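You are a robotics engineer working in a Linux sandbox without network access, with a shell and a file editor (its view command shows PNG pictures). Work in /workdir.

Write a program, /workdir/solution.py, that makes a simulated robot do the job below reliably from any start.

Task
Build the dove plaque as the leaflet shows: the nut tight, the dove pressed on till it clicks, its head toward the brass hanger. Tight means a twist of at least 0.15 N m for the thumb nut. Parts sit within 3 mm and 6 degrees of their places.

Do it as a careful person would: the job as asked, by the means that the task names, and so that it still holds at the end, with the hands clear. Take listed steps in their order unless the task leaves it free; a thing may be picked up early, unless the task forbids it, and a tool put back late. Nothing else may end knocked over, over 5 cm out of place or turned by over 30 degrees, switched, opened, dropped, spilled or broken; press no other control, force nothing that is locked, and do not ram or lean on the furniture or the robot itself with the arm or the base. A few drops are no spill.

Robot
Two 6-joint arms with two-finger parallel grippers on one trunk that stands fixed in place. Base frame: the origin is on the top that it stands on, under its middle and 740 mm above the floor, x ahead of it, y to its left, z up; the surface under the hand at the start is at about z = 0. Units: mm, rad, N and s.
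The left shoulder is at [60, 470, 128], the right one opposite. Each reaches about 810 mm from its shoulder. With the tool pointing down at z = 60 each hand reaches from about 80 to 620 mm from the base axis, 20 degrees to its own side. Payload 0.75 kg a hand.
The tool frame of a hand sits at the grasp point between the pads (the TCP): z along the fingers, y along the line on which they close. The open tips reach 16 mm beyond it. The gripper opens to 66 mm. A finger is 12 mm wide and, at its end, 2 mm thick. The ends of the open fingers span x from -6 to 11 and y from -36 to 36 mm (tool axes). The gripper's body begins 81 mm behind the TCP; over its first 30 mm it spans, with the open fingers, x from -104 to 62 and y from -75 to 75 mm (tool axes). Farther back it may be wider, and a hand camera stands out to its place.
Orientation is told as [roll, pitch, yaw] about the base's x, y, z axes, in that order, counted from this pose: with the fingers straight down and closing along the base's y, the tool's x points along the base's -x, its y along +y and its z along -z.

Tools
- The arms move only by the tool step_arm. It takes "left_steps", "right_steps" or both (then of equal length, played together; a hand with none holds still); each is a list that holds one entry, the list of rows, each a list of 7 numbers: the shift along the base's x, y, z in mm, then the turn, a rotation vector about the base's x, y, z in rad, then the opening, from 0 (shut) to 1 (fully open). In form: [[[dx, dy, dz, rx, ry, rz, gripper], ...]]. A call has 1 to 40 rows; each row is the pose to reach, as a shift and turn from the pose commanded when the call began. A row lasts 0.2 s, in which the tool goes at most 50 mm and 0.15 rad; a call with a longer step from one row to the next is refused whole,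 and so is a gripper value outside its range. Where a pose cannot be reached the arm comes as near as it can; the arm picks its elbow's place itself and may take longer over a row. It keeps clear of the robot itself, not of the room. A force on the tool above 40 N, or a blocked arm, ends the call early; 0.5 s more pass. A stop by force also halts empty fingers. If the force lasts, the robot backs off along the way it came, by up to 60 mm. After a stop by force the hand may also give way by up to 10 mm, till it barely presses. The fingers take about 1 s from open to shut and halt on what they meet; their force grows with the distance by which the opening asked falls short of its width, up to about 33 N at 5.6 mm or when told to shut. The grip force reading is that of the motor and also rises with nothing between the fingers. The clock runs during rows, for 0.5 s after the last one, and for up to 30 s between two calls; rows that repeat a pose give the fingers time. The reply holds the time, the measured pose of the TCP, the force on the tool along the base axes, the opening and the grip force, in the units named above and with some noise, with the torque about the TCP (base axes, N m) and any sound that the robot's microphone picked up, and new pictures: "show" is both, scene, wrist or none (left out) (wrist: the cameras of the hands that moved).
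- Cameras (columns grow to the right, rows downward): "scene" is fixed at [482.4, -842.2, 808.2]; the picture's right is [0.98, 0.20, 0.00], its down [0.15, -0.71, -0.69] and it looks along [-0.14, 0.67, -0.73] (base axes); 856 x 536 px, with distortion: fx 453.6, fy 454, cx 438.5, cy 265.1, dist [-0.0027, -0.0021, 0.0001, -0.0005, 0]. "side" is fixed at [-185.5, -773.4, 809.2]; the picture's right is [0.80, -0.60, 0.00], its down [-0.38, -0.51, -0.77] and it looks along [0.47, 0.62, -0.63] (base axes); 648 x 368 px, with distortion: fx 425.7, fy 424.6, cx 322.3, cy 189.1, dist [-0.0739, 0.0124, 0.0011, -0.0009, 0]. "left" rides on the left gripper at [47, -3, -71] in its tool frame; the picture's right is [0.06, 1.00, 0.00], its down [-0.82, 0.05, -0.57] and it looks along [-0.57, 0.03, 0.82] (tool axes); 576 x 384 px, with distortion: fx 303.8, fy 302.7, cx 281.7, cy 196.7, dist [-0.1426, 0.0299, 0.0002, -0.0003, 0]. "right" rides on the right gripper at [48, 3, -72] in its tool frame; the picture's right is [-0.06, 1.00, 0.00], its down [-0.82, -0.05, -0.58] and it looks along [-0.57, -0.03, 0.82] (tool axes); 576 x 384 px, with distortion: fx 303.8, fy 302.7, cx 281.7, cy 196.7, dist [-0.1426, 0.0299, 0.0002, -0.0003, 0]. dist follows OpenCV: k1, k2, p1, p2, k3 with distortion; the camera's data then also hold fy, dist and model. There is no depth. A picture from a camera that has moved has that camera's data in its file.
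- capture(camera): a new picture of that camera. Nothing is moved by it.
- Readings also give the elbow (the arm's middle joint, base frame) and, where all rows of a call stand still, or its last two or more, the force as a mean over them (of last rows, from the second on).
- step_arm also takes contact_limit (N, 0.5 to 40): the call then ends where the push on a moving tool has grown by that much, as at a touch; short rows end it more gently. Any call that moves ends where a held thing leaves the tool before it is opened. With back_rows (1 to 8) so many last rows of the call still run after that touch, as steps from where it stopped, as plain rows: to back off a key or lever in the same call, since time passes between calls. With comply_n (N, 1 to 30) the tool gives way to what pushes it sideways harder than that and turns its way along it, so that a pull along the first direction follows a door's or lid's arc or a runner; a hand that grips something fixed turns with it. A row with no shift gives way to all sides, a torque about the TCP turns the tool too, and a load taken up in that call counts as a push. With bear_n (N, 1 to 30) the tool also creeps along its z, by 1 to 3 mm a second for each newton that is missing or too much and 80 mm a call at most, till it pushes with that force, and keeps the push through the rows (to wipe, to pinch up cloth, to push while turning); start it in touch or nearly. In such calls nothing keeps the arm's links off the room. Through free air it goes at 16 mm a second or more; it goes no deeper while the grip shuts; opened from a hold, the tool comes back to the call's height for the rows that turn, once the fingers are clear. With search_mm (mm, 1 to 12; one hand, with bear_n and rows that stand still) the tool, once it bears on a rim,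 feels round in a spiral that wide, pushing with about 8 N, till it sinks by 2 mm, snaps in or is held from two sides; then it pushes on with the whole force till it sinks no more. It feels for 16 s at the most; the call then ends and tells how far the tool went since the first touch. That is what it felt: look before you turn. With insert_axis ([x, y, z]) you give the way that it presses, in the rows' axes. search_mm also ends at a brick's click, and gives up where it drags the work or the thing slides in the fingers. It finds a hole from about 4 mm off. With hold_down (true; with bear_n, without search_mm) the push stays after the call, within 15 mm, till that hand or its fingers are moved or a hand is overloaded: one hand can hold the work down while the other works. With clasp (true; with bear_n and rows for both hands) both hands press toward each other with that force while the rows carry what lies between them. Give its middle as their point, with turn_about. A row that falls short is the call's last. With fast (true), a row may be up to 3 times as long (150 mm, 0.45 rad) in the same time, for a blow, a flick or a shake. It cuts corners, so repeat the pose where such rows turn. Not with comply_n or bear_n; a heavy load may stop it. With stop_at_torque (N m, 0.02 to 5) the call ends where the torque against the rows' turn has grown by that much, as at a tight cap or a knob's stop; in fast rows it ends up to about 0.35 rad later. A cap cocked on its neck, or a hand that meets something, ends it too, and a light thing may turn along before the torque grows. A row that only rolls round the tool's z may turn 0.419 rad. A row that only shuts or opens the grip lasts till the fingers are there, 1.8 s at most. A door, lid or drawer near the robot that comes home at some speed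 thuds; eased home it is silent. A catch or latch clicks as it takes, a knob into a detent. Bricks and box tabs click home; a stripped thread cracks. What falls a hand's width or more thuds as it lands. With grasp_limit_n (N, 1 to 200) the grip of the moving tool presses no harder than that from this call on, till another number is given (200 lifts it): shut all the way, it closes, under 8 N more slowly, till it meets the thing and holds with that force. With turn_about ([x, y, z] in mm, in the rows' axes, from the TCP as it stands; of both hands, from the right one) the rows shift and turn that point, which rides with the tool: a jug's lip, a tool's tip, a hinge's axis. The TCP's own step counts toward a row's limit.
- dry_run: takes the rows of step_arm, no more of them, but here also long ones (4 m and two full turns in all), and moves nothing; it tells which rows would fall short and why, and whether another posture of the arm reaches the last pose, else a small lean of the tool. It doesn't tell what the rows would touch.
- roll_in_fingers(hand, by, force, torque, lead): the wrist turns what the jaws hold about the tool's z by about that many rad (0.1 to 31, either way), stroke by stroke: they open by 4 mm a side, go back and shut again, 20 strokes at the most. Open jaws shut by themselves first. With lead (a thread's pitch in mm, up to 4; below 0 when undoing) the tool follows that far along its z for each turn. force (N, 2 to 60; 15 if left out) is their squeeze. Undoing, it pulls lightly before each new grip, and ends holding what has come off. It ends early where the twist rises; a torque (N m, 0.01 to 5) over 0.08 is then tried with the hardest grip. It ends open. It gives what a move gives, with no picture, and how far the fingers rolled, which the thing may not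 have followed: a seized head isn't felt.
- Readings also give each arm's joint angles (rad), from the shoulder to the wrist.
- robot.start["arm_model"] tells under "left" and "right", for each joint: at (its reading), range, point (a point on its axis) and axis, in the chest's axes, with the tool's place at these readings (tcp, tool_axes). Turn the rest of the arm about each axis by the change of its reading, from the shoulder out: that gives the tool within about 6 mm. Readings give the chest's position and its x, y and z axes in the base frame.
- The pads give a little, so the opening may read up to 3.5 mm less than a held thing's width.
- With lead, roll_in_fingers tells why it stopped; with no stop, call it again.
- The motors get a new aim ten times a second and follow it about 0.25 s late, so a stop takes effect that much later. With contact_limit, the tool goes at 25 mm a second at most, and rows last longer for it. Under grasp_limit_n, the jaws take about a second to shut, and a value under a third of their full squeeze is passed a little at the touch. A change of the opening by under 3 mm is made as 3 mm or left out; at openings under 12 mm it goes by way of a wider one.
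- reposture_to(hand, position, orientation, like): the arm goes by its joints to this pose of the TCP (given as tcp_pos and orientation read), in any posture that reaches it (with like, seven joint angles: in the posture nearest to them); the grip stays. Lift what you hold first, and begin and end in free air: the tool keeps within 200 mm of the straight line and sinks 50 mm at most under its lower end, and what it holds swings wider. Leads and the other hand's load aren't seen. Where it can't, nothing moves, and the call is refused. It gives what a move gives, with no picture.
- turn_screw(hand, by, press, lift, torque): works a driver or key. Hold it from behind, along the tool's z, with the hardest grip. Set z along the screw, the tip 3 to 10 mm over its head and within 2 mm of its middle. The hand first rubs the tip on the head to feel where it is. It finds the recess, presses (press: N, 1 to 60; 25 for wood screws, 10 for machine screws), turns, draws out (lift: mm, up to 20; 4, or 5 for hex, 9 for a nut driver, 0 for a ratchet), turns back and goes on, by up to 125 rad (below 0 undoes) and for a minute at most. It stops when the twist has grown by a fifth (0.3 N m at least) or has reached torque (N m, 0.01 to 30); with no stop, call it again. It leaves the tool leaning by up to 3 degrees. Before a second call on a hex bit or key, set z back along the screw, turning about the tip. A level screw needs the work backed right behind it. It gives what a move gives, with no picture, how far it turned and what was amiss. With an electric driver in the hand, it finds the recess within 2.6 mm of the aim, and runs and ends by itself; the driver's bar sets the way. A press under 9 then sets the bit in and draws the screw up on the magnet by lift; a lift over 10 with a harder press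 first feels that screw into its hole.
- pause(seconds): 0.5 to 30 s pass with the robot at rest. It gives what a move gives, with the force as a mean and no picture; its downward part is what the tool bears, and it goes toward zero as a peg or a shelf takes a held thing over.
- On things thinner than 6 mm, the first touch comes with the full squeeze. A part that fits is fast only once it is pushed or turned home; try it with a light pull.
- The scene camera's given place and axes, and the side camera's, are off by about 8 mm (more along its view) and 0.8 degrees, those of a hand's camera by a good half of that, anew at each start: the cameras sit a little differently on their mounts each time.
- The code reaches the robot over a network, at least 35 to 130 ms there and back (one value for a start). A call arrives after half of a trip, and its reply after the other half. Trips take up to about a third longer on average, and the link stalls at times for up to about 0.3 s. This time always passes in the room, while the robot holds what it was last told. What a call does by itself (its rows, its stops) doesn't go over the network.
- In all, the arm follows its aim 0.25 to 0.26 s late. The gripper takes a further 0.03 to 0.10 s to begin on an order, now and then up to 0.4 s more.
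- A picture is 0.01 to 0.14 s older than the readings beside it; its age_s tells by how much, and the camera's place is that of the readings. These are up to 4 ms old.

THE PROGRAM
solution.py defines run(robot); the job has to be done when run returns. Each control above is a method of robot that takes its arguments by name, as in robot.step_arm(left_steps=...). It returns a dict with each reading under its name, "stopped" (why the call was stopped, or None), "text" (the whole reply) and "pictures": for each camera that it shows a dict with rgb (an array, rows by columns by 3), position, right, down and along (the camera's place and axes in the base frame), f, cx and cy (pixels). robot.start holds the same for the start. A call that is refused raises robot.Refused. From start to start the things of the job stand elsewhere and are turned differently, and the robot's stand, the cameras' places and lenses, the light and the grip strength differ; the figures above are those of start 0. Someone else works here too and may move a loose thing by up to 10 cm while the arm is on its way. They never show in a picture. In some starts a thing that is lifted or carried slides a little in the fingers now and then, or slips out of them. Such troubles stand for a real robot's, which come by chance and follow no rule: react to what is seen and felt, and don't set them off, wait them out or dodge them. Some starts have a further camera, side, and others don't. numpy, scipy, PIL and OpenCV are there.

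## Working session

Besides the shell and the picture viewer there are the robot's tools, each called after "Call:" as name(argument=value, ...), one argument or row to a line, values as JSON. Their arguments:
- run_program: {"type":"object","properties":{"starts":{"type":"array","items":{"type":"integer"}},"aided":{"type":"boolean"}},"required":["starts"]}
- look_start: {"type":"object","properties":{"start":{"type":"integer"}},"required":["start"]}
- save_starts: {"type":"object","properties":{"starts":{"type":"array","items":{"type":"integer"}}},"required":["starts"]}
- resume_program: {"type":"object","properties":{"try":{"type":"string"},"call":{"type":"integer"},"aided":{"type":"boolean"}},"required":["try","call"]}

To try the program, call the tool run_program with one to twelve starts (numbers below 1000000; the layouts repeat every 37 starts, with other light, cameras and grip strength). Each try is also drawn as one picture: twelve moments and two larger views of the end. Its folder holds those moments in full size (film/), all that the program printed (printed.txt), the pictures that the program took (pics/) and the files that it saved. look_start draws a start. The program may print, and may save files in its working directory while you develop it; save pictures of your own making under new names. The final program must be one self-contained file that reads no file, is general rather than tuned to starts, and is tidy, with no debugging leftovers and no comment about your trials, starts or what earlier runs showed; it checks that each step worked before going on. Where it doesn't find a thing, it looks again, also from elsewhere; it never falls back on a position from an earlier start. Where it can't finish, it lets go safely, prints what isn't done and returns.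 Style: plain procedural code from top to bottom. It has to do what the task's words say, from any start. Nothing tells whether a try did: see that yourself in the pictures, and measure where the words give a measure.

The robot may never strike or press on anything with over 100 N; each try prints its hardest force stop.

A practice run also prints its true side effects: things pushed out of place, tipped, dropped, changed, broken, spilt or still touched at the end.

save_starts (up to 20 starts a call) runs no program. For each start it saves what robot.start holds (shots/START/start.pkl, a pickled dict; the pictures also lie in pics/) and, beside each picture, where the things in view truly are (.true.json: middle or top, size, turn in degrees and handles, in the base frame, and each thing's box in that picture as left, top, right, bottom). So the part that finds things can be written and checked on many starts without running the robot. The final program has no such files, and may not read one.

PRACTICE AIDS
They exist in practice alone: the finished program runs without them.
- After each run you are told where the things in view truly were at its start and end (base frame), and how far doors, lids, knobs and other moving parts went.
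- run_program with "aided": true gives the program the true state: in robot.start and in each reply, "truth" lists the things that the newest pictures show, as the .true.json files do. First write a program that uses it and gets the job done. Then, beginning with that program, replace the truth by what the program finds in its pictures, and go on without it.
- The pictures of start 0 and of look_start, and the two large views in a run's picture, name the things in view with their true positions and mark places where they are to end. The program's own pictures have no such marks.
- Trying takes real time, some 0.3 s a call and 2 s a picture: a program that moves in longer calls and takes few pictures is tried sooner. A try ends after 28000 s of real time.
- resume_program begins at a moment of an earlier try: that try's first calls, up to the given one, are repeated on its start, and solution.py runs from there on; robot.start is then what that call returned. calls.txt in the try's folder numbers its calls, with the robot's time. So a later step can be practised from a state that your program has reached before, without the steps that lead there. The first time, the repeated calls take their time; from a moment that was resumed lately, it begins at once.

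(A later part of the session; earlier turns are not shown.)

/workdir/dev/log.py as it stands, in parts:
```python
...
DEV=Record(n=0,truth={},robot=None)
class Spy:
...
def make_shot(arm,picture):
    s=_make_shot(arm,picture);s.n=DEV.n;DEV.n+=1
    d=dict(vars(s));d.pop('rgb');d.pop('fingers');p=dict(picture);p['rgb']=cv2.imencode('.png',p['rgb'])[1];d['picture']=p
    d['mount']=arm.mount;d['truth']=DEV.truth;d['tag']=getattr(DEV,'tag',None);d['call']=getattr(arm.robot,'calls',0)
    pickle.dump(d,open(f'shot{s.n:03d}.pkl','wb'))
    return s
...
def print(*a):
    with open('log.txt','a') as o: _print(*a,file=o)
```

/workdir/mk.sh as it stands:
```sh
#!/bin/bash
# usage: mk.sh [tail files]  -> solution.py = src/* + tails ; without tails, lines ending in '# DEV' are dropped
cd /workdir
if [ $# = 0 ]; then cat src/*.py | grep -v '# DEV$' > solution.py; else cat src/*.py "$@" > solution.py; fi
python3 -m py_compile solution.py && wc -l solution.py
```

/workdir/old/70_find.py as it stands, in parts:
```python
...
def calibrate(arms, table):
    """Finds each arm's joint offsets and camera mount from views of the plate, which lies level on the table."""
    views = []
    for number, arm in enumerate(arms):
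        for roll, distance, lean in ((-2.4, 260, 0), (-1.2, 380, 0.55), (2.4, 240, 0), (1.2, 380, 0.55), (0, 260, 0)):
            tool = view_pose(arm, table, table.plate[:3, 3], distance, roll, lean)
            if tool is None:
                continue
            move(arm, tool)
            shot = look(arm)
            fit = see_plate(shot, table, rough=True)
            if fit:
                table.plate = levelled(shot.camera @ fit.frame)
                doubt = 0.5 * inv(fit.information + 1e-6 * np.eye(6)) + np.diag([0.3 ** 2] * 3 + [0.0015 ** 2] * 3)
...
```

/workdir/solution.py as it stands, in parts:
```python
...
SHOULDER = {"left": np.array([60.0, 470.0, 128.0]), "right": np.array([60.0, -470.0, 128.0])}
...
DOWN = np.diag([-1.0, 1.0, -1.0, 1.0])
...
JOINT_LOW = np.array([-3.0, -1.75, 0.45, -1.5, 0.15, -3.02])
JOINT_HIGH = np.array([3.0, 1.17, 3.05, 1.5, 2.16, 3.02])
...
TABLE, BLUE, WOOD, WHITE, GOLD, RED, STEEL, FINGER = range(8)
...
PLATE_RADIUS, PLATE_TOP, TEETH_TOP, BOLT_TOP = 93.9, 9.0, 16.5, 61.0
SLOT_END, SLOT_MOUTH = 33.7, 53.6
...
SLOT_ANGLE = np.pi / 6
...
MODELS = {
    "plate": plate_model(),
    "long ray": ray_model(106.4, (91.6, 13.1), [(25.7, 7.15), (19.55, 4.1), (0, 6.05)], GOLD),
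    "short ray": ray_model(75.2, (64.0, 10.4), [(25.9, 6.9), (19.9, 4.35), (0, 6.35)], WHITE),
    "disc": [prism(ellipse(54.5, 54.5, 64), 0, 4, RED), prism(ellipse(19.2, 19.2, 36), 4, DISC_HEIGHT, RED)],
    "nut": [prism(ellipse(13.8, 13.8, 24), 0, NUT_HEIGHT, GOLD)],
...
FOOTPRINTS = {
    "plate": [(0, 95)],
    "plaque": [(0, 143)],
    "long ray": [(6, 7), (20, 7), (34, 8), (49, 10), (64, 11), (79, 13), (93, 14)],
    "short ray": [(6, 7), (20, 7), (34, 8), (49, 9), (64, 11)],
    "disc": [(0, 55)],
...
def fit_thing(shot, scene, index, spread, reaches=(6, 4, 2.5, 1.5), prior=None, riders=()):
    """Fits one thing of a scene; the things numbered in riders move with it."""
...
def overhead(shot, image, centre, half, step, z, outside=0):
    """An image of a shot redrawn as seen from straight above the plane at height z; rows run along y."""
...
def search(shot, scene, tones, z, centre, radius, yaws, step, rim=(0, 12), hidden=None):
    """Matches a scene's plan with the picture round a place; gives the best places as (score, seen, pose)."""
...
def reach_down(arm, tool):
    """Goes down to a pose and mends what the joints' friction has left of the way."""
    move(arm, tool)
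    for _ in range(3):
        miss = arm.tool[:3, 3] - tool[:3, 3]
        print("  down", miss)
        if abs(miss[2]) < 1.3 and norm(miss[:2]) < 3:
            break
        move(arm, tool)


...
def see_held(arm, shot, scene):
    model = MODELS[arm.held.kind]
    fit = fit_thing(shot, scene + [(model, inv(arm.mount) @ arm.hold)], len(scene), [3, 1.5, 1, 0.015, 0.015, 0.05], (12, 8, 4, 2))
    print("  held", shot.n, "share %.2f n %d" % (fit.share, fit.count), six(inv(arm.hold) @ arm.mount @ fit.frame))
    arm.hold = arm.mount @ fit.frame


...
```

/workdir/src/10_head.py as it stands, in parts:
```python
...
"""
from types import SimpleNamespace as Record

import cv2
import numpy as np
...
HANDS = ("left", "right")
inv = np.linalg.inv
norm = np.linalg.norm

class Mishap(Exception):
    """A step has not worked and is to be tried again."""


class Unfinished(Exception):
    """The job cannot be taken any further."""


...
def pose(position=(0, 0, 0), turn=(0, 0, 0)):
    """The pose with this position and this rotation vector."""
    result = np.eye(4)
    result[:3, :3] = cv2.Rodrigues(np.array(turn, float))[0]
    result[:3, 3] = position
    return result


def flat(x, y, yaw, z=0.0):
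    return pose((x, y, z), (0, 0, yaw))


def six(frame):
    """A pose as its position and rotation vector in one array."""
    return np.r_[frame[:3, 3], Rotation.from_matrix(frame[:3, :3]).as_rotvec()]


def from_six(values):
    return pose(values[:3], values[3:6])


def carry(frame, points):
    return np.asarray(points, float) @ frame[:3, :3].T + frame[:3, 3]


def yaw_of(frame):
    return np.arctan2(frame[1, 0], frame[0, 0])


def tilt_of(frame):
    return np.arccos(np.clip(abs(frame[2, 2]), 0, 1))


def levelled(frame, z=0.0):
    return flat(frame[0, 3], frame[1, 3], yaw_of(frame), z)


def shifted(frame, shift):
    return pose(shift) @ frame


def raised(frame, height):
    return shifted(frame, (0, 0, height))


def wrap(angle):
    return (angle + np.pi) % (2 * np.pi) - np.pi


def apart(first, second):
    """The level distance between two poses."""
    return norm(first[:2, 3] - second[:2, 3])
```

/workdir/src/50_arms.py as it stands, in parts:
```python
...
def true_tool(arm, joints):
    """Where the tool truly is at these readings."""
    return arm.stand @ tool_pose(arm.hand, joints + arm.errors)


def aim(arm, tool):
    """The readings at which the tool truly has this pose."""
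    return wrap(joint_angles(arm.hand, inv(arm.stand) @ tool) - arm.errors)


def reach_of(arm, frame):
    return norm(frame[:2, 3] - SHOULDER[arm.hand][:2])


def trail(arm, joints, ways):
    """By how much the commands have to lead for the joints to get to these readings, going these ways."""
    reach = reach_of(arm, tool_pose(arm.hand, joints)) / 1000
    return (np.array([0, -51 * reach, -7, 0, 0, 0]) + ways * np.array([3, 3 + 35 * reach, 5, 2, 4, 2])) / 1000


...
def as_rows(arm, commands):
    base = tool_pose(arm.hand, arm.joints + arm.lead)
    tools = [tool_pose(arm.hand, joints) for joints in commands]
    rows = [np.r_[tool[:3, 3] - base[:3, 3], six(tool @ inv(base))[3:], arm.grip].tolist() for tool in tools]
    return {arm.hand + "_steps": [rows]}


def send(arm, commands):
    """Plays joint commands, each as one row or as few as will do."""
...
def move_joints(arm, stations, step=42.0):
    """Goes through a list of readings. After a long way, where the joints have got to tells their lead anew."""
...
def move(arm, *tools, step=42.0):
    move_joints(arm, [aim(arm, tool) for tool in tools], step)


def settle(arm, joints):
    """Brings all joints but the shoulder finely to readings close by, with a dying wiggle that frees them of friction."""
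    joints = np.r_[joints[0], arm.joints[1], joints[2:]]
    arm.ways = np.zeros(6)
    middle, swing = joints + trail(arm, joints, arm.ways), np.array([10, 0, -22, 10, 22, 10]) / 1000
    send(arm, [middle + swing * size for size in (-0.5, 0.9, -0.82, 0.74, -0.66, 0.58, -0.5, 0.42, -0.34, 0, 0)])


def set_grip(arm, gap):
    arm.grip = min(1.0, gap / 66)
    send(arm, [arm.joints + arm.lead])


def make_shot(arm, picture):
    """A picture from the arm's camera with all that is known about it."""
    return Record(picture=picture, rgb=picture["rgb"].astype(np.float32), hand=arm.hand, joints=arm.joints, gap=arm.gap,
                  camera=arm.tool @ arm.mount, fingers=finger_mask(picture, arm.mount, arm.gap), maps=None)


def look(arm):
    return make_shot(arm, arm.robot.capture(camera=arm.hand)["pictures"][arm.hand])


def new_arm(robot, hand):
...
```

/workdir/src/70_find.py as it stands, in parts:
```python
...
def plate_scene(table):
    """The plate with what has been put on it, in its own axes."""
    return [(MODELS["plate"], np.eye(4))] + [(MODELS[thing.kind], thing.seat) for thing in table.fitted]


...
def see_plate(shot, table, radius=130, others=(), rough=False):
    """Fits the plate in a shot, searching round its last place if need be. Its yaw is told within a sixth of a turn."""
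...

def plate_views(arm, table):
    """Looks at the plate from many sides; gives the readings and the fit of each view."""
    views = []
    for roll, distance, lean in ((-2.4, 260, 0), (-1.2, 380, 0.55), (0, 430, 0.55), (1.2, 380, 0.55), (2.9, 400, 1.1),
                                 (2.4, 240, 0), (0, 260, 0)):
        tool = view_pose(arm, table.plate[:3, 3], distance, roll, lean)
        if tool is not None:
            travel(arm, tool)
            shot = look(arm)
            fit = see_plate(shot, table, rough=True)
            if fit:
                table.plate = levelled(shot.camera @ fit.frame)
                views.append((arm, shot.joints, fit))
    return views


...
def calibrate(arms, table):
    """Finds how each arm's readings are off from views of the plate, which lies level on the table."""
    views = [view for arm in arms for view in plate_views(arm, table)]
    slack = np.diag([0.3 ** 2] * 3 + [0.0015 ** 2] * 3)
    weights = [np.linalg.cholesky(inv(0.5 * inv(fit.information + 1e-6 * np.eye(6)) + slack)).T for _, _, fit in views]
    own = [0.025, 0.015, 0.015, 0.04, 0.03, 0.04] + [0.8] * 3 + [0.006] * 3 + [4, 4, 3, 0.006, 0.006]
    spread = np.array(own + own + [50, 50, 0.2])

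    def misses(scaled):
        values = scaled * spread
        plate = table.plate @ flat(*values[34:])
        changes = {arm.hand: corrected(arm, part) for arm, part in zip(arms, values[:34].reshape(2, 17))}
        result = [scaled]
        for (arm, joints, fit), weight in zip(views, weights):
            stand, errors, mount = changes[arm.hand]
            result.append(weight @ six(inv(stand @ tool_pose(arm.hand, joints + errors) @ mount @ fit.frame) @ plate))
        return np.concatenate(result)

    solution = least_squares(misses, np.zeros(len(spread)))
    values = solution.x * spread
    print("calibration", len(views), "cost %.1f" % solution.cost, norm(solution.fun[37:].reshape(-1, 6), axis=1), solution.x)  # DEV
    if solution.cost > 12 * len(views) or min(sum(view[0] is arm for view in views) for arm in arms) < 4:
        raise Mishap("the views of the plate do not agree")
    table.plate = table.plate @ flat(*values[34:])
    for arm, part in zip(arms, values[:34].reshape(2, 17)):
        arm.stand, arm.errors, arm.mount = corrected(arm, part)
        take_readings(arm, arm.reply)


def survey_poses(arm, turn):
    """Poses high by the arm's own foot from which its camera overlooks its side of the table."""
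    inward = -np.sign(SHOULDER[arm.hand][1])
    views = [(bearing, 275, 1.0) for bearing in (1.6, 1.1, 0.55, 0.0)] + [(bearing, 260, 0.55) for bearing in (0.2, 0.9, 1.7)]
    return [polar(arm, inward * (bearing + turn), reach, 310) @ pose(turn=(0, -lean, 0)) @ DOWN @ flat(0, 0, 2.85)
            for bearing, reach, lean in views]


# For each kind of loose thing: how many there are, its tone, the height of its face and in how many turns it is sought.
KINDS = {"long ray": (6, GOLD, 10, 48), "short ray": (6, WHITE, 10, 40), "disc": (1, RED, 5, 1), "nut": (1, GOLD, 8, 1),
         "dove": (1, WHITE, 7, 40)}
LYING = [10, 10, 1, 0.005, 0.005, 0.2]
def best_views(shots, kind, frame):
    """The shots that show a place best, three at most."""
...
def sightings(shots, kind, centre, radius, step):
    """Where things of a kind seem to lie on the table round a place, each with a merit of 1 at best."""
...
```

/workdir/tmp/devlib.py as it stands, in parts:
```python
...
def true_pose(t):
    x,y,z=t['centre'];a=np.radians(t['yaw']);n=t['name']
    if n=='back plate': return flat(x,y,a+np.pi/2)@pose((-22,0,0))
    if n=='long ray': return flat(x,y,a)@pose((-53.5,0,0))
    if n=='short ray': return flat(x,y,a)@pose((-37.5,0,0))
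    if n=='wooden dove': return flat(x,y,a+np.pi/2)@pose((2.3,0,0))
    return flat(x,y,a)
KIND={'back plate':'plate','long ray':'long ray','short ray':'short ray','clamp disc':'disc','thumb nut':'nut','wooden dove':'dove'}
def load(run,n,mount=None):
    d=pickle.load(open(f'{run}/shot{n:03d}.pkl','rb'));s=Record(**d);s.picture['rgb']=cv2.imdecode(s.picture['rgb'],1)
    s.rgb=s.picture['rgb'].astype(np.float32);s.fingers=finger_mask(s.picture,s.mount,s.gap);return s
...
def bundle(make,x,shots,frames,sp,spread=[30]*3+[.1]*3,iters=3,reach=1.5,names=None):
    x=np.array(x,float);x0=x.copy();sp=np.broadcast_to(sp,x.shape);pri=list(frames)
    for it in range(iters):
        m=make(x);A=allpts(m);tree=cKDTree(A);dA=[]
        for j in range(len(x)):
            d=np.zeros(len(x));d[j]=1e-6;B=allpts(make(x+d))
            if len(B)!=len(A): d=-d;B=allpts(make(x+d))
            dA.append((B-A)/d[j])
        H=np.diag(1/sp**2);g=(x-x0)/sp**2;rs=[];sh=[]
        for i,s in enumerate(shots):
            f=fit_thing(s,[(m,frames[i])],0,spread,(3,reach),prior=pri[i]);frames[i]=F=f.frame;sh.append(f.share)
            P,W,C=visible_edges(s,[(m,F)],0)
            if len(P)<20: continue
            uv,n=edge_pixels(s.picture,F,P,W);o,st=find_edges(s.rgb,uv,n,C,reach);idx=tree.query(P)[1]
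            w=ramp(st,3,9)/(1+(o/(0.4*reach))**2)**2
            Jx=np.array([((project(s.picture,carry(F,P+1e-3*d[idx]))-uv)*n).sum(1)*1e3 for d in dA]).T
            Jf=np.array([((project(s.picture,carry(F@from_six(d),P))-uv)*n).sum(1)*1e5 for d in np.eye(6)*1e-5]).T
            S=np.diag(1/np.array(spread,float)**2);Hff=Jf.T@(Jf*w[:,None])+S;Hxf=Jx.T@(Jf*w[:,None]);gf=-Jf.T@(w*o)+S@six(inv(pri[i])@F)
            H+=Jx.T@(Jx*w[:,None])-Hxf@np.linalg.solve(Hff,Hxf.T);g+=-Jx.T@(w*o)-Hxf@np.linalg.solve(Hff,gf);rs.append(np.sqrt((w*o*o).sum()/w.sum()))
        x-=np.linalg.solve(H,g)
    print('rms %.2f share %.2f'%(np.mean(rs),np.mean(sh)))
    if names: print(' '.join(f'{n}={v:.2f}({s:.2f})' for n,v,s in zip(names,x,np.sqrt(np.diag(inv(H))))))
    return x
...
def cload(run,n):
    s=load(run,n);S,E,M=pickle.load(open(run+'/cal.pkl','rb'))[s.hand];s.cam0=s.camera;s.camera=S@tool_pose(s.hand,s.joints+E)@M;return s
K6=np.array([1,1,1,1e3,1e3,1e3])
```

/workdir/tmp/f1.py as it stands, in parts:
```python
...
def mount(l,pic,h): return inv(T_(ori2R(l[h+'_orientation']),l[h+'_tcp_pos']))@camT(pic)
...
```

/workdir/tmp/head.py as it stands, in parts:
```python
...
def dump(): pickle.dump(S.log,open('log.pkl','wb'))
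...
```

View /workdir/tmp/a.png

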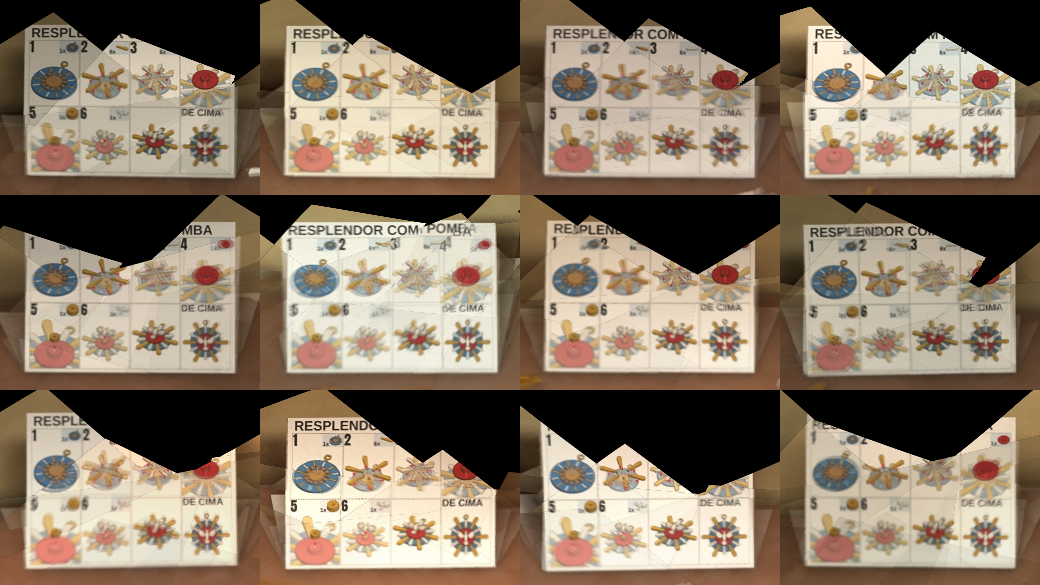

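```bash
cd /workdir
cat > src/60_room.py <<'E'
# ---------------------------------------------------------------- where an arm can go
# Between two places an arm rises, draws in to a ring round its own foot, where nothing tall
# stands, swings round there and reaches out again.

TRAVEL_HEIGHT = 105.0
RING = 250.0
POLE_RADIUS, POLE_FOOT_RADIUS = 33.0, 52.0
LEAFLET_SLOPE, LEAFLET_HEIGHT, LEAFLET_TO_WALL = np.radians(30), 275.0, 200.0
# The hand as balls in tool axes, each as (x, y, z, radius).
HAND_BALLS = np.array([(3, 0, 0, 24), (0, 22, -45, 27), (0, -22, -45, 27), (0, 45, -100, 32), (0, -45, -100, 32),
                       (38, 0, -85, 27), (-40, 0, -110, 35), (-78, 0, -100, 29), (-78, 0, -130, 30),
                       (0, 0, -150, 48), (0, 0, -200, 40)], float)


def inward(arm):
    """The way round, 1 or -1, in which the arm swings from straight ahead toward the middle."""
    return -np.sign(SHOULDER[arm.hand][1])


def heading(arm, place):
    """The direction from the arm's shoulder to a place."""
    way = place[:2] - SHOULDER[arm.hand][:2]
    return np.arctan2(way[1], way[0])


def polar(arm, bearing, reach, z):
    """The pose at this bearing and reach from the arm's shoulder, its x pointing outward."""
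    return flat(*SHOULDER[arm.hand][:2], bearing) @ pose((reach, 0, z))


def leaflet_gap(table, points):
    """How far points are from the leaflet and from the wall behind it."""
    if table.leaflet is None:
        return np.full(len(points), np.inf)
    x, y, z = carry(inv(table.leaflet), points).T
    front = z * np.sin(LEAFLET_SLOPE) - x * np.cos(LEAFLET_SLOPE)
    return np.minimum(np.max([front, abs(y) - table.leaflet_width / 2, z - LEAFLET_HEIGHT], axis=0), LEAFLET_TO_WALL - x)


def can_take(arm, table, tool, spare=0.0):
    """Whether the joints can give the tool this pose, clear of the trunk's pole, the leaflet and the wall."""
    joints = aim(arm, tool)
    if (joints < JOINT_LOW + spare).any() or (joints > JOINT_HIGH - spare).any():
        return False
    centres, radii = carry(tool, HAND_BALLS[:, :3]), HAND_BALLS[:, 3] + 100 * spare
    pole_gap = norm(centres[:, :2], axis=1) - np.where(centres[:, 2] < 60, POLE_FOOT_RADIUS, POLE_RADIUS)
    forearm = np.linspace(SHOULDER[arm.hand][:2], centres[-1, :2], 30)
    wrist = carry(inv(polar(arm, heading(arm, tool[:3, 3]), 0, 0)), centres[-1])
    return bool((np.minimum(pole_gap, leaflet_gap(table, centres)) > radii).all()
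                and norm(forearm, axis=1).min() > POLE_RADIUS + 35 and wrist[0] > 80)


def line(arm, joints, shift):
    """The readings along a straight shift of the tool from where it is at these readings."""
    tool, count = true_tool(arm, joints), int(norm(shift) / 80) + 1
    stations = [joints + wrap(aim(arm, shifted(tool, np.multiply(shift, k / count))) - joints)
                for k in range(1, count + 1)]
    return [np.clip(station, JOINT_LOW, JOINT_HIGH) for station in stations]


def way_up(arm, joints):
    rise = TRAVEL_HEIGHT - true_tool(arm, joints)[2, 3]
    return [joints] + (line(arm, joints, (0, 0, rise)) if rise > 8 else [])


def way_in(arm, joints):
    middle = true_tool(arm, joints) @ pose((0, 0, -100))
    return line(arm, joints, polar(arm, heading(arm, middle[:3, 3]), RING, middle[2, 3])[:3, 3] - middle[:3, 3])


def route(arm, table, joints):
    """The readings along a safe way to these."""
    up, down = way_up(arm, arm.joints), way_up(arm, joints)
    direct = [true_tool(arm, between) for between in np.linspace(up[-1], down[-1], 11)]
    near = apart(direct[0], direct[-1]) < 160 or max(reach_of(arm, tool) for tool in direct) < RING + 40
    if not (near and all(can_take(arm, table, tool) for tool in direct[1:-1])):
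        up, down = up + way_in(arm, up[-1]), down + way_in(arm, down[-1])
    return up[1:] + down[::-1]


def clears_itself(arm, table, tool):
    """Whether the robot lets the hand get to a pose close to its own body."""
    if reach_of(arm, tool) > 210 and norm(tool[:2, 3]) > 170:
        return True
    return "fall short" not in arm.robot.dry_run(**as_rows(arm, route(arm, table, aim(arm, tool))))["text"]


def park(arm, table):
    rest = polar(arm, 0.6 * inward(arm), 210, 170) @ DOWN
    if apart(arm.tool, rest) > 30 or arm.tool[2, 3] < TRAVEL_HEIGHT:
        move_joints(arm, route(arm, table, aim(arm, rest)))


def travel(arm, table, tool, above=0.0):
    """Takes the hand to a pose, or so far above it, after the other hand has left the middle of the table."""
    if abs(arm.other.tool[1, 3]) < 330:
        park(arm.other, table)
    move_joints(arm, route(arm, table, line(arm, aim(arm, tool), (0, 0, above))[-1]))


def view_pose(arm, table, place, distance, roll, lean):
    """A tool pose from which the camera sees a place clear of the fingers, leaning outward about so much."""
    sight = np.array([-0.27, 0.0, 0.96]) * distance + arm.mount[:3, 3]
    for extra in np.arange(0, 0.95, 0.1):
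        for way in np.radians([0, 180, 45, -45, 90, -90]):
            tilt = pose(turn=(extra * np.sin(way), -lean - extra * np.cos(way), 0))
            tool = pose(place, (0, 0, heading(arm, place))) @ tilt @ DOWN @ flat(0, 0, roll) @ pose(-sight)
            if tool[2, 3] > 110 and can_take(arm, table, tool, 0.1):
                return tool
    return None


def circles(kind, frame):
    """A footprint on the table, as rows of x, y and radius."""
    along, radii = np.array(FOOTPRINTS[kind], float).T
    return np.c_[frame[:2, 3] + np.outer(along, frame[:2, 0]), radii]


def gap_between(first, second):
    return (norm(first[:, None, :2] - second[:, :2], axis=2) - first[:, 2:] - second[:, 2]).min()


def in_the_way(things, footprint, gap):
    """The things that come nearer to a footprint than that."""
    return [thing for thing in things if gap_between(footprint, circles(thing.kind, thing.frame)) < gap]


def has_room(table, footprint, gap):
    """Whether a footprint lies on the table top, that far from its edge, the leaflet and the pole."""
    edge = [cv2.pointPolygonTest(table.outline, (float(x), float(y)), True) for x, y, _ in footprint]
    room = [edge, leaflet_gap(table, footprint * (1, 1, 0)), norm(footprint[:, :2], axis=1) - POLE_FOOT_RADIUS]
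    return bool((np.min(room, axis=0) > footprint[:, 2] + gap).all())


E
python3 - <<'E'
s=open('/workdir/src/70_find.py').read()
s=s.replace("view_pose(arm, table.plate","view_pose(arm, table, table.plate").replace("travel(arm, tool)","travel(arm, table, tool)")
i=s.index('def survey_poses');j=s.index('# For each kind')
s=s[:i]+s[j:]
s+='''def opened(mask, width):
    return cv2.morphologyEx(mask, cv2.MORPH_OPEN, cv2.getStructuringElement(cv2.MORPH_ELLIPSE, (width, width)))


def map_table(shots, table):
    """Finds the table top's outline, and the leaflet as the largest thing that stands on it."""
    half, step = SURVEY_RADIUS // 4, 4
    corner = np.array(SURVEY_CENTRE) - half * step

    def largest(mask):
        patches = cv2.findContours(mask, cv2.RETR_EXTERNAL, cv2.CHAIN_APPROX_NONE)[0]
        if not patches:
            raise Mishap("the table top and the leaflet were not made out")
        return max(patches, key=cv2.contourArea)

    bare = opened((cv2.medianBlur(overhead(shots, TABLE, SURVEY_CENTRE, half, step, 0)[0], 3) > 0.4).astype(np.uint8), 5)
    hull = cv2.convexHull(largest(bare))
    table.outline = (hull * step + corner).astype(np.float32)
    covered = opened(cv2.fillConvexPoly(np.zeros_like(bare), hull, 1) & (1 - bare), 19)
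    corners = cv2.boxPoints(cv2.minAreaRect(largest(covered))) * step + corner
    start, end = min(zip(corners, np.roll(corners, 1, axis=0)), key=lambda side: side[0][0] + side[1][0])
    table.leaflet = flat(*(start + end) / 2, np.arctan((start[0] - end[0]) / (end[1] - start[1])))
    table.leaflet_width = norm(end - start)


def still_to_fit(table, kind):
    return KINDS[kind][0] - sum(thing.kind == kind for thing in table.fitted)


def list_loose(shots, table):
    """The likeliest sightings on the table top that do not overlap, no more of a kind than are still to be fitted."""
    found = [thing for kind in KINDS if still_to_fit(table, kind)
             for thing in sightings(shots, kind, SURVEY_CENTRE, SURVEY_RADIUS, 3)]
    built = [Record(kind="plate", frame=table.plate)]
    built += [Record(kind=thing.kind, frame=table.plate @ thing.seat) for thing in table.fitted]
    loose = []
    for thing in sorted(found, key=lambda thing: -thing.merit):
        footprint = circles(thing.kind, thing.frame)
        if (thing.merit > 0.62 and has_room(table, footprint, -10) and not in_the_way(loose + built, footprint, -7)
                and sum(other.kind == thing.kind for other in loose) < still_to_fit(table, thing.kind)):
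            loose.append(thing)
    return loose


def look_round(arm, table):
    """Shots of the arm's side of the table from high by its own foot; each survey takes them from other places."""
    turn = 0.3 * np.sin(2.0 * table.surveys)
    views = [(bearing, 1.0) for bearing in (0.0, 0.55, 1.1, 1.6)] + [(bearing, 0.55) for bearing in (1.7, 0.9, 0.2)]
    shots = []
    arm.grip = 1.0
    for bearing, lean in views:
        tool = polar(arm, inward(arm) * (bearing + turn), 275, 310) @ pose(turn=(0, -lean, 0)) @ DOWN @ flat(0, 0, 2.85)
        if can_take(arm, table, tool):
            travel(arm, table, tool)
            shots.append(look(arm))
    return shots


def survey(arms, table):
    """Looks over the whole table, up to three times, for the plate and for all that is still to be fitted."""
    shots = []
    for _ in range(3):
        shots += [shot for arm in arms for shot in look_round(arm, table)]
        table.surveys += 1
        places = search(shots, plate_scene(table), BLUE, PLATE_TOP, SURVEY_CENTRE, 450, [0, 0.17, 0.35], 4, (0, 20))
        if not places:
            continue
        table.plate = flat(*places[0][1][:2, 3], yaw_of(table.plate))
        if not table.calibrated:
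            calibrate(arms, table)
            for shot in shots:
                shot.camera = true_tool(shot.arm, shot.joints) @ shot.arm.mount
        else:
            watch_plate(best_views(shots, "plate", table.plate)[0], table)
        map_table(shots, table)
        table.loose = list_loose(shots, table)
        print("survey", [(t.kind[:4], round(float(t.merit), 2)) for t in table.loose], six(table.leaflet))  # DEV
        if len(table.loose) == sum(still_to_fit(table, kind) for kind in KINDS):
            return
    if table.outline is None:
        raise Mishap("the back plate was not found")


'''
s=s.replace('''def plate_views(''','''def watch_plate(shot, table, others=()):
    """Notes where a shot shows the plate; gives its pose with the height and tilt that the arm's errors lend it."""
    fit = see_plate(shot, table, others=others)
    if fit is None:
        raise Lost("the back plate is not where it was")
    print("  plate", shot.n, "share %.2f n %d" % (fit.share, fit.count), six(inv(table.plate) @ shot.camera @ fit.frame) * K6)  # DEV
    table.plate = levelled(shot.camera @ fit.frame)
    return shot.camera @ fit.frame


def plate_views(''')
s=s.replace('''    table.plate = table.plate @ flat(*values[34:])
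''','''    table.plate, table.calibrated = table.plate @ flat(*values[34:]), True
''')
s=s.replace(', norm(solution.fun[37:].reshape(-1, 6), axis=1), solution.x)  # DEV',', norm(solution.fun[37:].reshape(-1, 6), axis=1))  # DEV')
open('/workdir/src/70_find.py','w').write(s)
s=open('/workdir/src/10_head.py').read()
s=s.replace('''class Unfinished(''','''class Lost(Mishap):
    """A thing has to be looked for before the step is tried again."""


class Unfinished(''')
s=s.replace("from types import SimpleNamespace as Record\n\n","")
s=s.replace('''class Mishap(''','''class Record:
    """Some values kept together by name."""

    def __init__(self, **values):
        self.__dict__.update(values)


class Mishap(''')
open('/workdir/src/10_head.py','w').write(s)
s=open('/workdir/src/50_arms.py').read()
s=s.replace("hand=arm.hand, joints=arm.joints, gap=arm.gap,","arm=arm, joints=arm.joints, gap=arm.gap,")
s=s.replace('''def set_grip(''','''def sink(arm, depth):
    """Lets the shoulder alone, which keeps the other joints as they are, take the command so much lower."""
    ways = np.r_[arm.ways[0], np.sign(depth), arm.ways[2:]]
    start = arm.joints + arm.lead + trail(arm, arm.joints, ways) - trail(arm, arm.joints, arm.ways)
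    end = start + (0, depth / reach_of(arm, arm.tool), 0, 0, 0, 0)
    arm.ways = ways
    send(arm, list(np.linspace(start, end, int(abs(depth) / 5) + 2)))


def set_grip(''')
open('/workdir/src/50_arms.py','w').write(s)
E
cat > src/80_hands.py <<'E'
# ---------------------------------------------------------------- taking things and laying them down

FINGERTIPS = np.array([3.0, 0.0, 16.0])
ANY_TURN = [(turn, 0.0) for turn in np.arange(16) * np.pi / 8]
RAY_TURNS = [(turn, abs(turn)) for turn in (0, 0.14, -0.14, 0.4, -0.4, 0.7, -0.7)]
# How each kind is taken: where the fingertips go, in its axes; how wide it is there; how wide the
# fingers open for it; and the turns of the hand about the upright, each with what speaks against it.
GRIPS = {
    "long ray": Record(spot=(34, 0, 2), width=16, opening=32, turns=RAY_TURNS),
    "short ray": Record(spot=(34, 0, 2), width=15.5, opening=32, turns=RAY_TURNS),
    "disc": Record(spot=(0, 0, 6.5), width=38, opening=56, turns=ANY_TURN),
    "nut": Record(spot=(0, 0, 2), width=27.5, opening=44, turns=ANY_TURN),
    "dove": Record(spot=(-2, 0, 6.3), width=22, opening=38, turns=[(0, 0.0), (np.pi, 0.0)]),
    "plate": Record(spot=(0, 0, 26), width=6, opening=34, turns=ANY_TURN),
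}


def grasps(kind):
    """The tool poses in which a thing can be taken, in its axes, each with what speaks against it."""
    grip = GRIPS[kind]
    for turn, cost in grip.turns:
        for pitch in (0, 0.15, -0.15, 0.3, -0.3, 0.5, -0.5, 0.7, -0.7):
            for sideways in (0, 0.15, -0.15, 0.3, -0.3) if grip.turns is not ANY_TURN else (0,):
                rise = 5 * abs(np.sin(pitch)) + (grip.opening / 2 - 2) * abs(np.sin(sideways))
                upright = raised(pose(grip.spot, (0, 0, turn)), rise) @ DOWN
                yield (cost + (1 + abs(pitch) + 2 * abs(sideways)) * bool(pitch or sideways),
                       upright @ pose(turn=(sideways, 0, 0)) @ pose(turn=(0, pitch, 0)) @ pose(-FINGERTIPS))


def finger_circles(tool, opening):
    """The footprint of the open fingers' ends."""
    return np.c_[carry(tool, [(3, side * (opening / 2 + 1), 10) for side in (1, -1)])[:, :2], (7, 7)]


def plan_grasp(arms, table, thing, suits=lambda arm, grasp: True):
    """The best arm and grasp for a thing among those that suit its purpose; None if there is none."""
    others = [other for other in table.loose if other is not thing]
    choices = []
    for cost, grasp in grasps(thing.kind):
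        tool = thing.frame @ grasp
        for arm in arms:
            if reach_of(arm, tool) < 760 and can_take(arm, table, tool, 0.02) and suits(arm, grasp):
                crowded = len(in_the_way(others, finger_circles(tool, GRIPS[thing.kind].opening), 0))
                effort = reach_of(arm, tool) / 2000 + abs(aim(arm, tool)[5]) / 30
                choices.append((cost + effort + 0.5 * crowded, arm, grasp))
    for _, arm, grasp in sorted(choices, key=lambda choice: choice[0]):
        if clears_itself(arm, table, thing.frame @ grasp):
            return arm, grasp
    return None


def see_thing(shot, table, thing):
    """Finds a loose thing in a close shot, where it lay or near by."""
    model = MODELS[thing.kind]
    fit = fit_thing(shot, [(model, inv(shot.camera) @ thing.frame)], 0, LYING, (10, 6, 3, 1.5))
    print("  see", thing.kind, shot.n, "share %.2f n %d" % (fit.share, fit.count), six(inv(thing.frame) @ shot.camera @ fit.frame) * K6)  # DEV
    if fit.share > 0.7 and fit.count > 25:
        thing.frame = shot.camera @ fit.frame
        return
    others = [other for other in table.loose if other is not thing]
    found = [seen for seen in sightings([shot], thing.kind, thing.frame[:2, 3], 130, 2)
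             if seen.merit > 0.7 and not in_the_way(others, circles(thing.kind, seen.frame), -7)]
    if not found:
        raise Lost(f"the {thing.kind} is not where it was")
    thing.frame = max(found, key=lambda seen: seen.merit).frame


def reach_down(arm, tool):
    """Goes down to a pose and mends what the joints' friction has left of the way."""
    move(arm, raised(tool, 22))
    for _ in range(2):
        if apart(arm.tool, tool) > 2.5:
            move(arm, raised(tool, 18))
    for _ in range(4):
        move(arm, tool, step=12)
        miss = arm.tool[:3, 3] - tool[:3, 3]
        print("  down", miss)  # DEV
        if -1.6 < miss[2] < 1.2 and norm(miss[:2]) < 2.5:
            break
    if miss[2] > 3.5 or norm(miss[:2]) > 6:
        raise Mishap("the fingers did not get down round the thing")


def is_holding(arm):
    return arm.held is not None and arm.gap > GRIPS[arm.held.kind].width / 2


def close_on(arm, thing, grasp):
    """Lowers the open fingers round a thing and shuts them, which draws it into their middle."""
    grip = GRIPS[thing.kind]
    reach_down(arm, thing.frame @ grasp)
    set_grip(arm, 0)
    print("  gap", arm.gap, arm.tool[:3, 3] - (thing.frame @ grasp)[:3, 3])  # DEV
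    if abs(arm.gap - grip.width + 0.5) > 3:
        raise Mishap(f"the fingers did not shut on the {thing.kind}")
    spot = inv(arm.tool) @ thing.frame @ pose(grip.spot)
    upright = pose(spot[:3, 3] * (1, 0, 1), (0, np.arctan2(-spot[0, 2], -spot[2, 2]), 0)) @ DOWN
    turn = yaw_of(inv(upright) @ spot)
    turn = turn if grip.turns is ANY_TURN else np.pi * round(turn / np.pi)
    arm.held, arm.hold = thing, upright @ flat(0, 0, turn) @ inv(pose(grip.spot))


def see_held(arm, shot, scene):
    """Measures how the thing sits in the fingers; the scene is what lies behind it."""
    scene = scene + [(MODELS[arm.held.kind], inv(arm.mount) @ arm.hold)]
    fit = fit_thing(shot, scene, len(scene) - 1, [3, 1.5, 1, 0.015, 0.015, 0.05], (12, 8, 4, 2))
    print("  held", shot.n, "share %.2f n %d" % (fit.share, fit.count), six(inv(arm.hold) @ arm.mount @ fit.frame) * K6, arm.gap)  # DEV
    arm.hold = arm.mount @ fit.frame
    return fit.share


def pick(arm, table, thing, grasp):
    """Looks at a loose thing from above and takes it."""
    planned = thing.frame
    arm.grip = 1.0
    travel(arm, table, thing.frame @ grasp, above=80)
    see_thing(look(arm), table, thing)
    if GRIPS[thing.kind].turns is ANY_TURN:
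        thing.frame = thing.frame @ flat(0, 0, yaw_of(inv(thing.frame) @ planned))
    if apart(thing.frame, planned) > 20 or not can_take(arm, table, thing.frame @ grasp):
        raise Mishap(f"the {thing.kind} lies otherwise than was thought")
    arm.grip = GRIPS[thing.kind].opening / 66
    close_on(arm, thing, grasp)


def held_height(arm):
    return carry(arm.tool @ arm.hold, GRIPS[arm.held.kind].spot * np.array([1, 1, 0]))[2]


def let_go(arm, wider=10.0):
    """Opens the fingers a little and draws them off upward."""
    set_grip(arm, arm.gap + wider)
    arm.held = None
    move_joints(arm, line(arm, arm.joints, (0, 0, 25)), step=12)


def lay_down(arm, place):
    """Lowers the held thing onto the table at a place and lets it go."""
    move(arm, place @ inv(arm.hold), step=12)
    for _ in range(3):
        print("  laid", held_height(arm))  # DEV
        if held_height(arm) > 0.7:
            sink(arm, held_height(arm) + 0.5)
    arm.held.frame = levelled(arm.tool @ arm.hold)
    let_go(arm)


def free_place(arm, table):
    """A place on the table for the held thing from where it is easily taken again."""
    thing = arm.held
    taken = [other for other in table.loose if other is not thing]
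    taken += [Record(kind="plaque", frame=frame) for frame in (table.plate, table.bench)]
    spot = pose(GRIPS[thing.kind].spot * np.array([1, 1, 0]))
    places = [polar(arm, inward(arm) * bearing, reach, 0) @ flat(0, 0, turn) @ inv(spot)
              for bearing in np.arange(-0.4, 1.9, 0.12) for reach in range(230, 540, 35)
              for turn in np.linspace(-2.4, 2.4, 7)]
    now = arm.tool @ arm.hold
    places.sort(key=lambda place: apart(place, now) + 20 * abs(yaw_of(inv(now) @ place)))
    for gap in (30, 15):
        for place in places:
            footprint = circles(thing.kind, place)
            if (not in_the_way(taken, footprint, gap) and has_room(table, footprint, 2.5 * gap)
                    and can_take(arm, table, place @ inv(arm.hold), 0.1) and norm((place @ spot)[:2, 3]) > 175):
                return place
    raise Mishap(f"there is no room for the {thing.kind}")


def put_aside(arm, table):
    place = free_place(arm, table)
    print("  aside", arm.held.kind, six(place))  # DEV
    travel(arm, table, place @ inv(arm.hold), above=20)
    lay_down(arm, place)


def take(arms, table, thing, suits=lambda arm, grasp: True):
    """Takes a loose thing as well as it can be had; gives the arm that holds it."""
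    plan = plan_grasp(arms, table, thing, suits)
    if plan is None:
        raise Mishap(f"the {thing.kind} cannot be reached")
    print("take", thing.kind, plan[0].hand, six(thing.frame), "tilt %.2f" % tilt_of(plan[1]), "call", plan[0].robot.calls)  # DEV
    pick(plan[0], table, thing, plan[1])
    return plan[0]


E
cat > src/85_rays.py <<'E'
# ---------------------------------------------------------------- the plate and its rays

RAYS = ("long ray", "short ray")
RAY_GRASP = pose(GRIPS["long ray"].spot) @ DOWN @ pose(-FINGERTIPS)


def slot_seat(number):
    """Where a ray lies on the plate. The even slots are marked white, the odd ones gold."""
    return flat(0, 0, number * SLOT_ANGLE) @ pose((SLOT_END + 0.7, 0, PLATE_TOP))


def empty_slots(table, kind):
    filled = [thing.slot for thing in table.fitted if thing.kind == kind]
    return [number for number in range(kind == "long ray", 12, 2) if number not in filled]


def slots_in_reach(arm, table, plate, kind, spare=0.0):
    return {number for number in empty_slots(table, kind)
            if can_take(arm, table, raised(plate @ slot_seat(number) @ RAY_GRASP, 8), spare)}


def nearer_arm(arms, thing):
    return min(arms, key=lambda arm: reach_of(arm, thing.frame @ pose(GRIPS[thing.kind].spot)))


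def serves(arms, table, plate, kind, spare=0.0):
    """Whether, with the plate in this pose, there is a slot for each ray of a kind in reach of the arm nearer to it."""
    slots = [slots_in_reach(arm, table, plate, kind, spare) for arm in arms]
    owners = [nearer_arm(arms, thing) for thing in table.loose if thing.kind == kind]
    return (len(slots[0] | slots[1]) == len(empty_slots(table, kind))
            and all(len(own) >= owners.count(arm) for arm, own in zip(arms, slots)))


def choose_bench(arms, table):
    """A pose for the plate between the two arms in which all its rays can be fitted."""
    def cost(plate):
        crowd = len(in_the_way(table.loose, circles("plaque", plate), 12))
        stretch = max(reach_of(arm, plate) for arm in arms)
        return crowd + stretch / 5 + 2 * abs(yaw_of(inv(table.plate) @ plate))

    plates = sorted((flat(x, y, yaw_of(table.plate) + turn) for x in range(200, 290, 10) for y in range(-30, 31, 10)
                     for turn in np.radians(np.arange(-30, 30, 5))), key=cost)
    for kinds, spare in ((RAYS, 0.13), (RAYS, 0.06), (RAYS[:1] if still_to_fit(table, RAYS[0]) else RAYS[1:], 0.03)):
        for plate in plates:
            if has_room(table, circles("plaque", plate), 5) and all(serves(arms, table, plate, kind, spare) for kind in kinds):
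                return plate
    raise Mishap("there is no place where the arms reach all the slots")


def move_plate(arms, table):
    """Takes the plate by its bolt to the bench: over the loose parts while it is empty, else along the table."""
    plate = Record(kind="plate", frame=table.plate)
    plan = plan_grasp(arms, table, plate, lambda arm, grasp: can_take(arm, table, table.bench @ grasp, 0.02)
                      and abs(aim(arm, table.bench @ grasp)[5] - aim(arm, table.plate @ grasp)[5]) < 2)
    if plan is None:
        raise Mishap("the back plate cannot be reached")
    arm, grasp = plan
    print("move plate", arm.hand, six(table.plate), six(table.bench), "tilt %.2f" % tilt_of(grasp), "call", arm.robot.calls)  # DEV
    arm.grip = GRIPS["plate"].opening / 66
    travel(arm, table, plate.frame @ grasp, above=70)
    seen = watch_plate(look(arm), table)
    if apart(seen, plate.frame) > 15:
        raise Mishap("the back plate lies otherwise than was thought")
    plate.frame = seen
    close_on(arm, plate, grasp)
    lift = 0 if table.fitted else 32
    way = six(inv(table.plate) @ table.bench)
    stops = [table.plate @ from_six(way * share) for share in np.linspace(0, 1, int(norm(way[:2]) / 40) + 2)]
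    move(arm, *[raised(stop, lift) @ inv(arm.hold) for stop in stops], step=6 if table.fitted else 15)
    lay_down(arm, table.bench)
    table.plate = plate.frame
    travel(arm, table, plate.frame @ grasp, above=70)
    watch_plate(look(arm), table)


def shoulder_to(arm, height):
    """The readings with the shoulder alone turned till the held thing's origin is at that height."""
    joints = arm.joints.copy()
    for _ in range(3):
        place = true_tool(arm, joints) @ arm.hold
        joints[1] += (place[2, 3] - height) / reach_of(arm, place)
    return joints


def see_both(arm, table):
    """Measures the plate and the held thing in one shot; gives the plate's pose."""
    shot = look(arm)
    plate = watch_plate(shot, table, [(MODELS[arm.held.kind], inv(arm.mount) @ arm.hold)])
    if see_held(arm, shot, [(model, inv(shot.camera) @ plate @ seat) for model, seat in plate_scene(table)]) < 0.45:
        raise Mishap(f"the {arm.held.kind} has shifted in the fingers")
    return plate


def line_up(arm, entry):
    """Settles the arm till sinking would take the dovetail to its entry; tells how far it has had to go."""
    before = arm.tool
    for _ in range(7):
        landing = true_tool(arm, shoulder_to(arm, entry[2, 3])) @ arm.hold
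        miss = six(inv(entry @ pose((10, 0, 0))) @ landing @ pose((10, 0, 0)))
        print("  miss", miss * K6, "height %.1f" % (inv(entry) @ arm.tool @ arm.hold)[2, 3])  # DEV
        if abs(miss[0]) < 0.7 and abs(miss[1]) + 10 * abs(miss[5]) < 0.3:
            break
        settle(arm, aim(arm, entry @ inv(arm.hold)))
    return apart(before, arm.tool)


def drop_in(arm, table, number):
    """Lowers the held ray into a slot and lets it go there."""
    seat = slot_seat(number)
    entry = seat @ pose((0.6, 0, TEETH_TOP - PLATE_TOP))
    travel(arm, table, table.plate @ entry @ inv(arm.hold), above=13)
    settle(arm, aim(arm, table.plate @ entry @ inv(arm.hold)))
    for _ in range(8):
        plate = see_both(arm, table)
        above = raised(plate @ entry @ inv(arm.hold), 13)
        if not can_take(arm, table, above):
            raise Mishap("the slot is out of reach")
        if apart(above, arm.tool) > 10:
            travel(arm, table, above)
        elif line_up(arm, plate @ entry) < 3:
            sink(arm, (inv(plate @ seat) @ arm.tool @ arm.hold)[2, 3] - 1)
            for _ in range(3):
                height = (inv(plate @ seat) @ arm.tool @ arm.hold)[2, 3]
                print("  sunk", six(inv(plate @ seat) @ arm.tool @ arm.hold) * K6)  # DEV
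                if height > 0.8:
                    sink(arm, 3)
            if (inv(plate @ seat) @ arm.tool @ arm.hold)[2, 3] < 2.5:
                arm.held.frame = arm.tool @ arm.hold
                let_go(arm, 8)
                return
            move(arm, above, step=12)
    raise Mishap(f"the {arm.held.kind} did not go into its slot")


def check_ray(arm, table, thing, number):
    """Looks whether a ray lies flat in its slot, and notes it as fitted if so."""
    arm.grip = 1.0
    move_joints(arm, line(arm, arm.joints, (0, 0, TRAVEL_HEIGHT - arm.tool[2, 3])), step=20)
    shot, seat = look(arm), slot_seat(number)
    plate = watch_plate(shot, table, [(MODELS[thing.kind], inv(shot.camera) @ table.plate @ seat)])
    scene = [(model, inv(shot.camera) @ plate @ place) for model, place in plate_scene(table) + [(MODELS[thing.kind], seat)]]
    fit = fit_thing(shot, scene, len(scene) - 1, [3, 3, 3, 0.03, 0.05, 0.05])
    off = six(inv(plate @ seat) @ shot.camera @ fit.frame)
    print("  check", shot.n, "share %.2f" % fit.share, off * K6)  # DEV
    if fit.share < 0.5 or norm(off[:3]) > 2.8 or norm(off[3:]) > 0.09:
        raise Mishap(f"the {thing.kind} does not lie flat in its slot")
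    thing.seat, thing.slot = seat, number
    table.loose.remove(thing)
    table.fitted.append(thing)


def fit_ray(arms, table, kind):
    """Does the next thing toward fitting the rays of a kind: clears the bench, brings the plate there or fits a ray."""
    rays = [thing for thing in table.loose if thing.kind == kind]
    if not rays:
        raise Lost(f"a {kind} is missing")
    ready = serves(arms, table, table.plate, kind, 0.02) and has_room(table, circles("plaque", table.plate), 0)
    if ready and (table.fitted or serves(arms, table, table.plate, RAYS[1], 0.04)):
        table.bench = table.plate
    else:
        table.bench = choose_bench(arms, table)
    crowd = in_the_way(table.loose, circles("plaque", table.bench), 0 if table.bench is table.plate else 12)
    if crowd:
        put_aside(take(arms, table, crowd[0]), table)
    elif table.bench is not table.plate:
        move_plate(arms, table)
    else:
        owners = [nearer_arm(arms, thing) for thing in rays]
        arm = min(owners, key=owners.count)
        thing = rays[owners.index(arm)]
        take([arm], table, thing)
        if tilt_of(arm.hold) > 0.1:
            put_aside(arm, table)
            return
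        shared = slots_in_reach(arm.other, table, table.plate, kind, 0.02)
        number = min(slots_in_reach(arm, table, table.plate, kind, 0.02),
                     key=lambda number: (number in shared, reach_of(arm, table.plate @ slot_seat(number))))
        print(" slot", number, "reach %.0f" % reach_of(arm, table.plate @ slot_seat(number) @ RAY_GRASP))  # DEV
        drop_in(arm, table, number)
        check_ray(arm, table, thing, number)


E
cat > src/95_run.py <<'E'
# ---------------------------------------------------------------- the job

STEPS = {"long ray": fit_ray, "short ray": fit_ray}
MISHAPS_IN_A_ROW = 3


def free_hands(arms, table):
    """Lays down what the hands hold and lifts them clear."""
    for arm in arms:
        if is_holding(arm) and arm.held.kind == "plate":
            lay_down(arm, levelled(arm.tool @ arm.hold))
        elif is_holding(arm):
            put_aside(arm, table)
        elif arm.held is not None or arm.grip == 0:
            table.known = table.known and arm.held is None
            let_go(arm)


def build(arms, table):
    for kind, step in STEPS.items():
        mishaps = 0
        while still_to_fit(table, kind):
            checkpoint(arms, table)  # DEV
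            before = len(table.fitted)
            try:
                free_hands(arms, table)
                if not table.known:
                    survey(arms, table)
                    table.known = True
                step(arms, table, kind)
            except Mishap as mishap:
                print("MISHAP", mishap, "call", arms[0].robot.calls)  # DEV
                mishaps += 1
                table.known = table.known and not isinstance(mishap, Lost)
                if mishaps > MISHAPS_IN_A_ROW:
                    raise Unfinished(mishap)
            if len(table.fitted) > before:
                mishaps = 0


def run(robot):
    robot = Spy(robot)  # DEV
    arms = [new_arm(robot, hand) for hand in HANDS]
    arms[0].other, arms[1].other = arms[1], arms[0]
    table = Record(plate=np.eye(4), bench=np.eye(4), loose=[], fitted=[], outline=None, leaflet=None, surveys=0,
                   known=False, calibrated=False)
    finish(arms, table)


def finish(arms, table):
    try:
        build(arms, table)
    except Unfinished as reason:
        print("Not done:", reason)
    for arm in arms:
        park(arm, table)
E
python3 - <<'E'
s=open('/workdir/dev/log.py').read()
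s=s.replace("d.pop('fingers');","d.pop('fingers');d.pop('arm');d['hand']=arm.hand;d['hold']=getattr(arm,'hold',None);d['held']=arm.held and arm.held.kind;t=getattr(DEV,'table',None);d['plate']=t and t.plate;d['fitted']=t and [(x.kind,x.seat) for x in t.fitted];")
s+='''
K6=np.array([1,1,1,1e3,1e3,1e3])
import sys,io,glob,types
class _P(pickle.Pickler):
    def persistent_id(s,o): return 'robot' if isinstance(o,Spy) else 'Record' if o is Record else None
def checkpoint(arms,table):
    DEV.table=table;c=arms[0].robot.calls
    with open(f'ck{c:04d}.pkl','wb') as f: _P(f).dump((arms,table,DEV.n))
    print('CK',c,len(table.fitted),'t',max(a.reply['clock'] for a in arms))
_run=run
def run(robot):
    if robot.start.get('clock',1)==0: return _run(robot)
    robot=Spy(robot)
    class U(pickle.Unpickler):
        def persistent_load(s,p): return robot if p=='robot' else Record
    arms,table,DEV.n=U(io.BytesIO(RESUME[1])).load();robot.calls=RESUME[0];DEV.table=table
    finish(arms,table)
'''
open('/workdir/dev/log.py','w').write(s)
E
cat > rs.sh <<'E'
#!/bin/bash
# rs.sh RUNDIR CALL [tails] : build solution.py for resume_program
cd /workdir; python3 -c "print('RESUME=',($2,open('runs/$1/ck%04d.pkl'%$2,'rb').read()))" > dev/resume.py; shift; shift; ./mk.sh dev/log.py dev/resume.py "$@"
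E
chmod +x rs.sh; ./mk.sh dev/log.py; cat > tmp/g7.py <<'E'
exec(open('/workdir/tmp/devlib.py').read())
def one(run):
    S=[cload(run,n) for n in range(2,16)];t0=time.time()
    import json;tr=json.load(open(f'shots/{int(run.split("start")[1])%37}/pics/000_scene.true.json'))['things']
    table=Record(plate=true_pose(tr[0]),fitted=[]);map_table(S,table);L=list_loose(S,table);table.loose=L
    ok=lambda t:any(KIND[x['name']]==t.kind and apart(t.frame,true_pose(x))<18 and (t.kind in('nut','disc') or abs(yaw_of(inv(true_pose(x))@t.frame))<.2) for x in tr)
    arms=[Record(hand=h,stand=np.eye(4),errors=np.zeros(6)) for h in HANDS];t0=time.time();B=choose_bench(arms,table)
    return f'{run[-2:]} {len(L)} wrong {[(t.kind,t.merit,six(t.frame)) for t in L if not ok(t)]} {L[-1].merit:.2f} {six(table.leaflet)} bench {six(B)} {time.time()-t0:.1f}s'
from multiprocessing import Pool
cv2.setNumThreads(1)
for o in Pool(2).imap(one,sorted(glob.glob('runs/014_*'))): print(o)
E
OMP_NUM_THREADS=1 python3 tmp/g7.py
```

```text
1465 solution.pymultiprocessing.pool.RemoteTraceback: 
"""
Traceback (most recent call last):
  File "/workdir/tmp/g7.py", line 5, in one
    table=Record(plate=true_pose(tr[0]),fitted=[]);map_table(S,table);L=list_loose(S,table);table.loose=L
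                                                   ~~~~~~~~~^^^^^^^^^
  File "<string>", line 914, in map_table
NameError: name 'SURVEY_RADIUS' is not defined
"""

The above exception was the direct cause of the following exception:

Traceback (most recent call last):
  File "/workdir/tmp/g7.py", line 11, in <module>
    for o in Pool(2).imap(one,sorted(glob.glob('runs/014_*'))): print(o)
             ~~~~~~~~~~~~^^^^^^^^^^^^^^^^^^^^^^^^^^^^^^^^^^^^^
NameError: name 'SURVEY_RADIUS' is not defined
```

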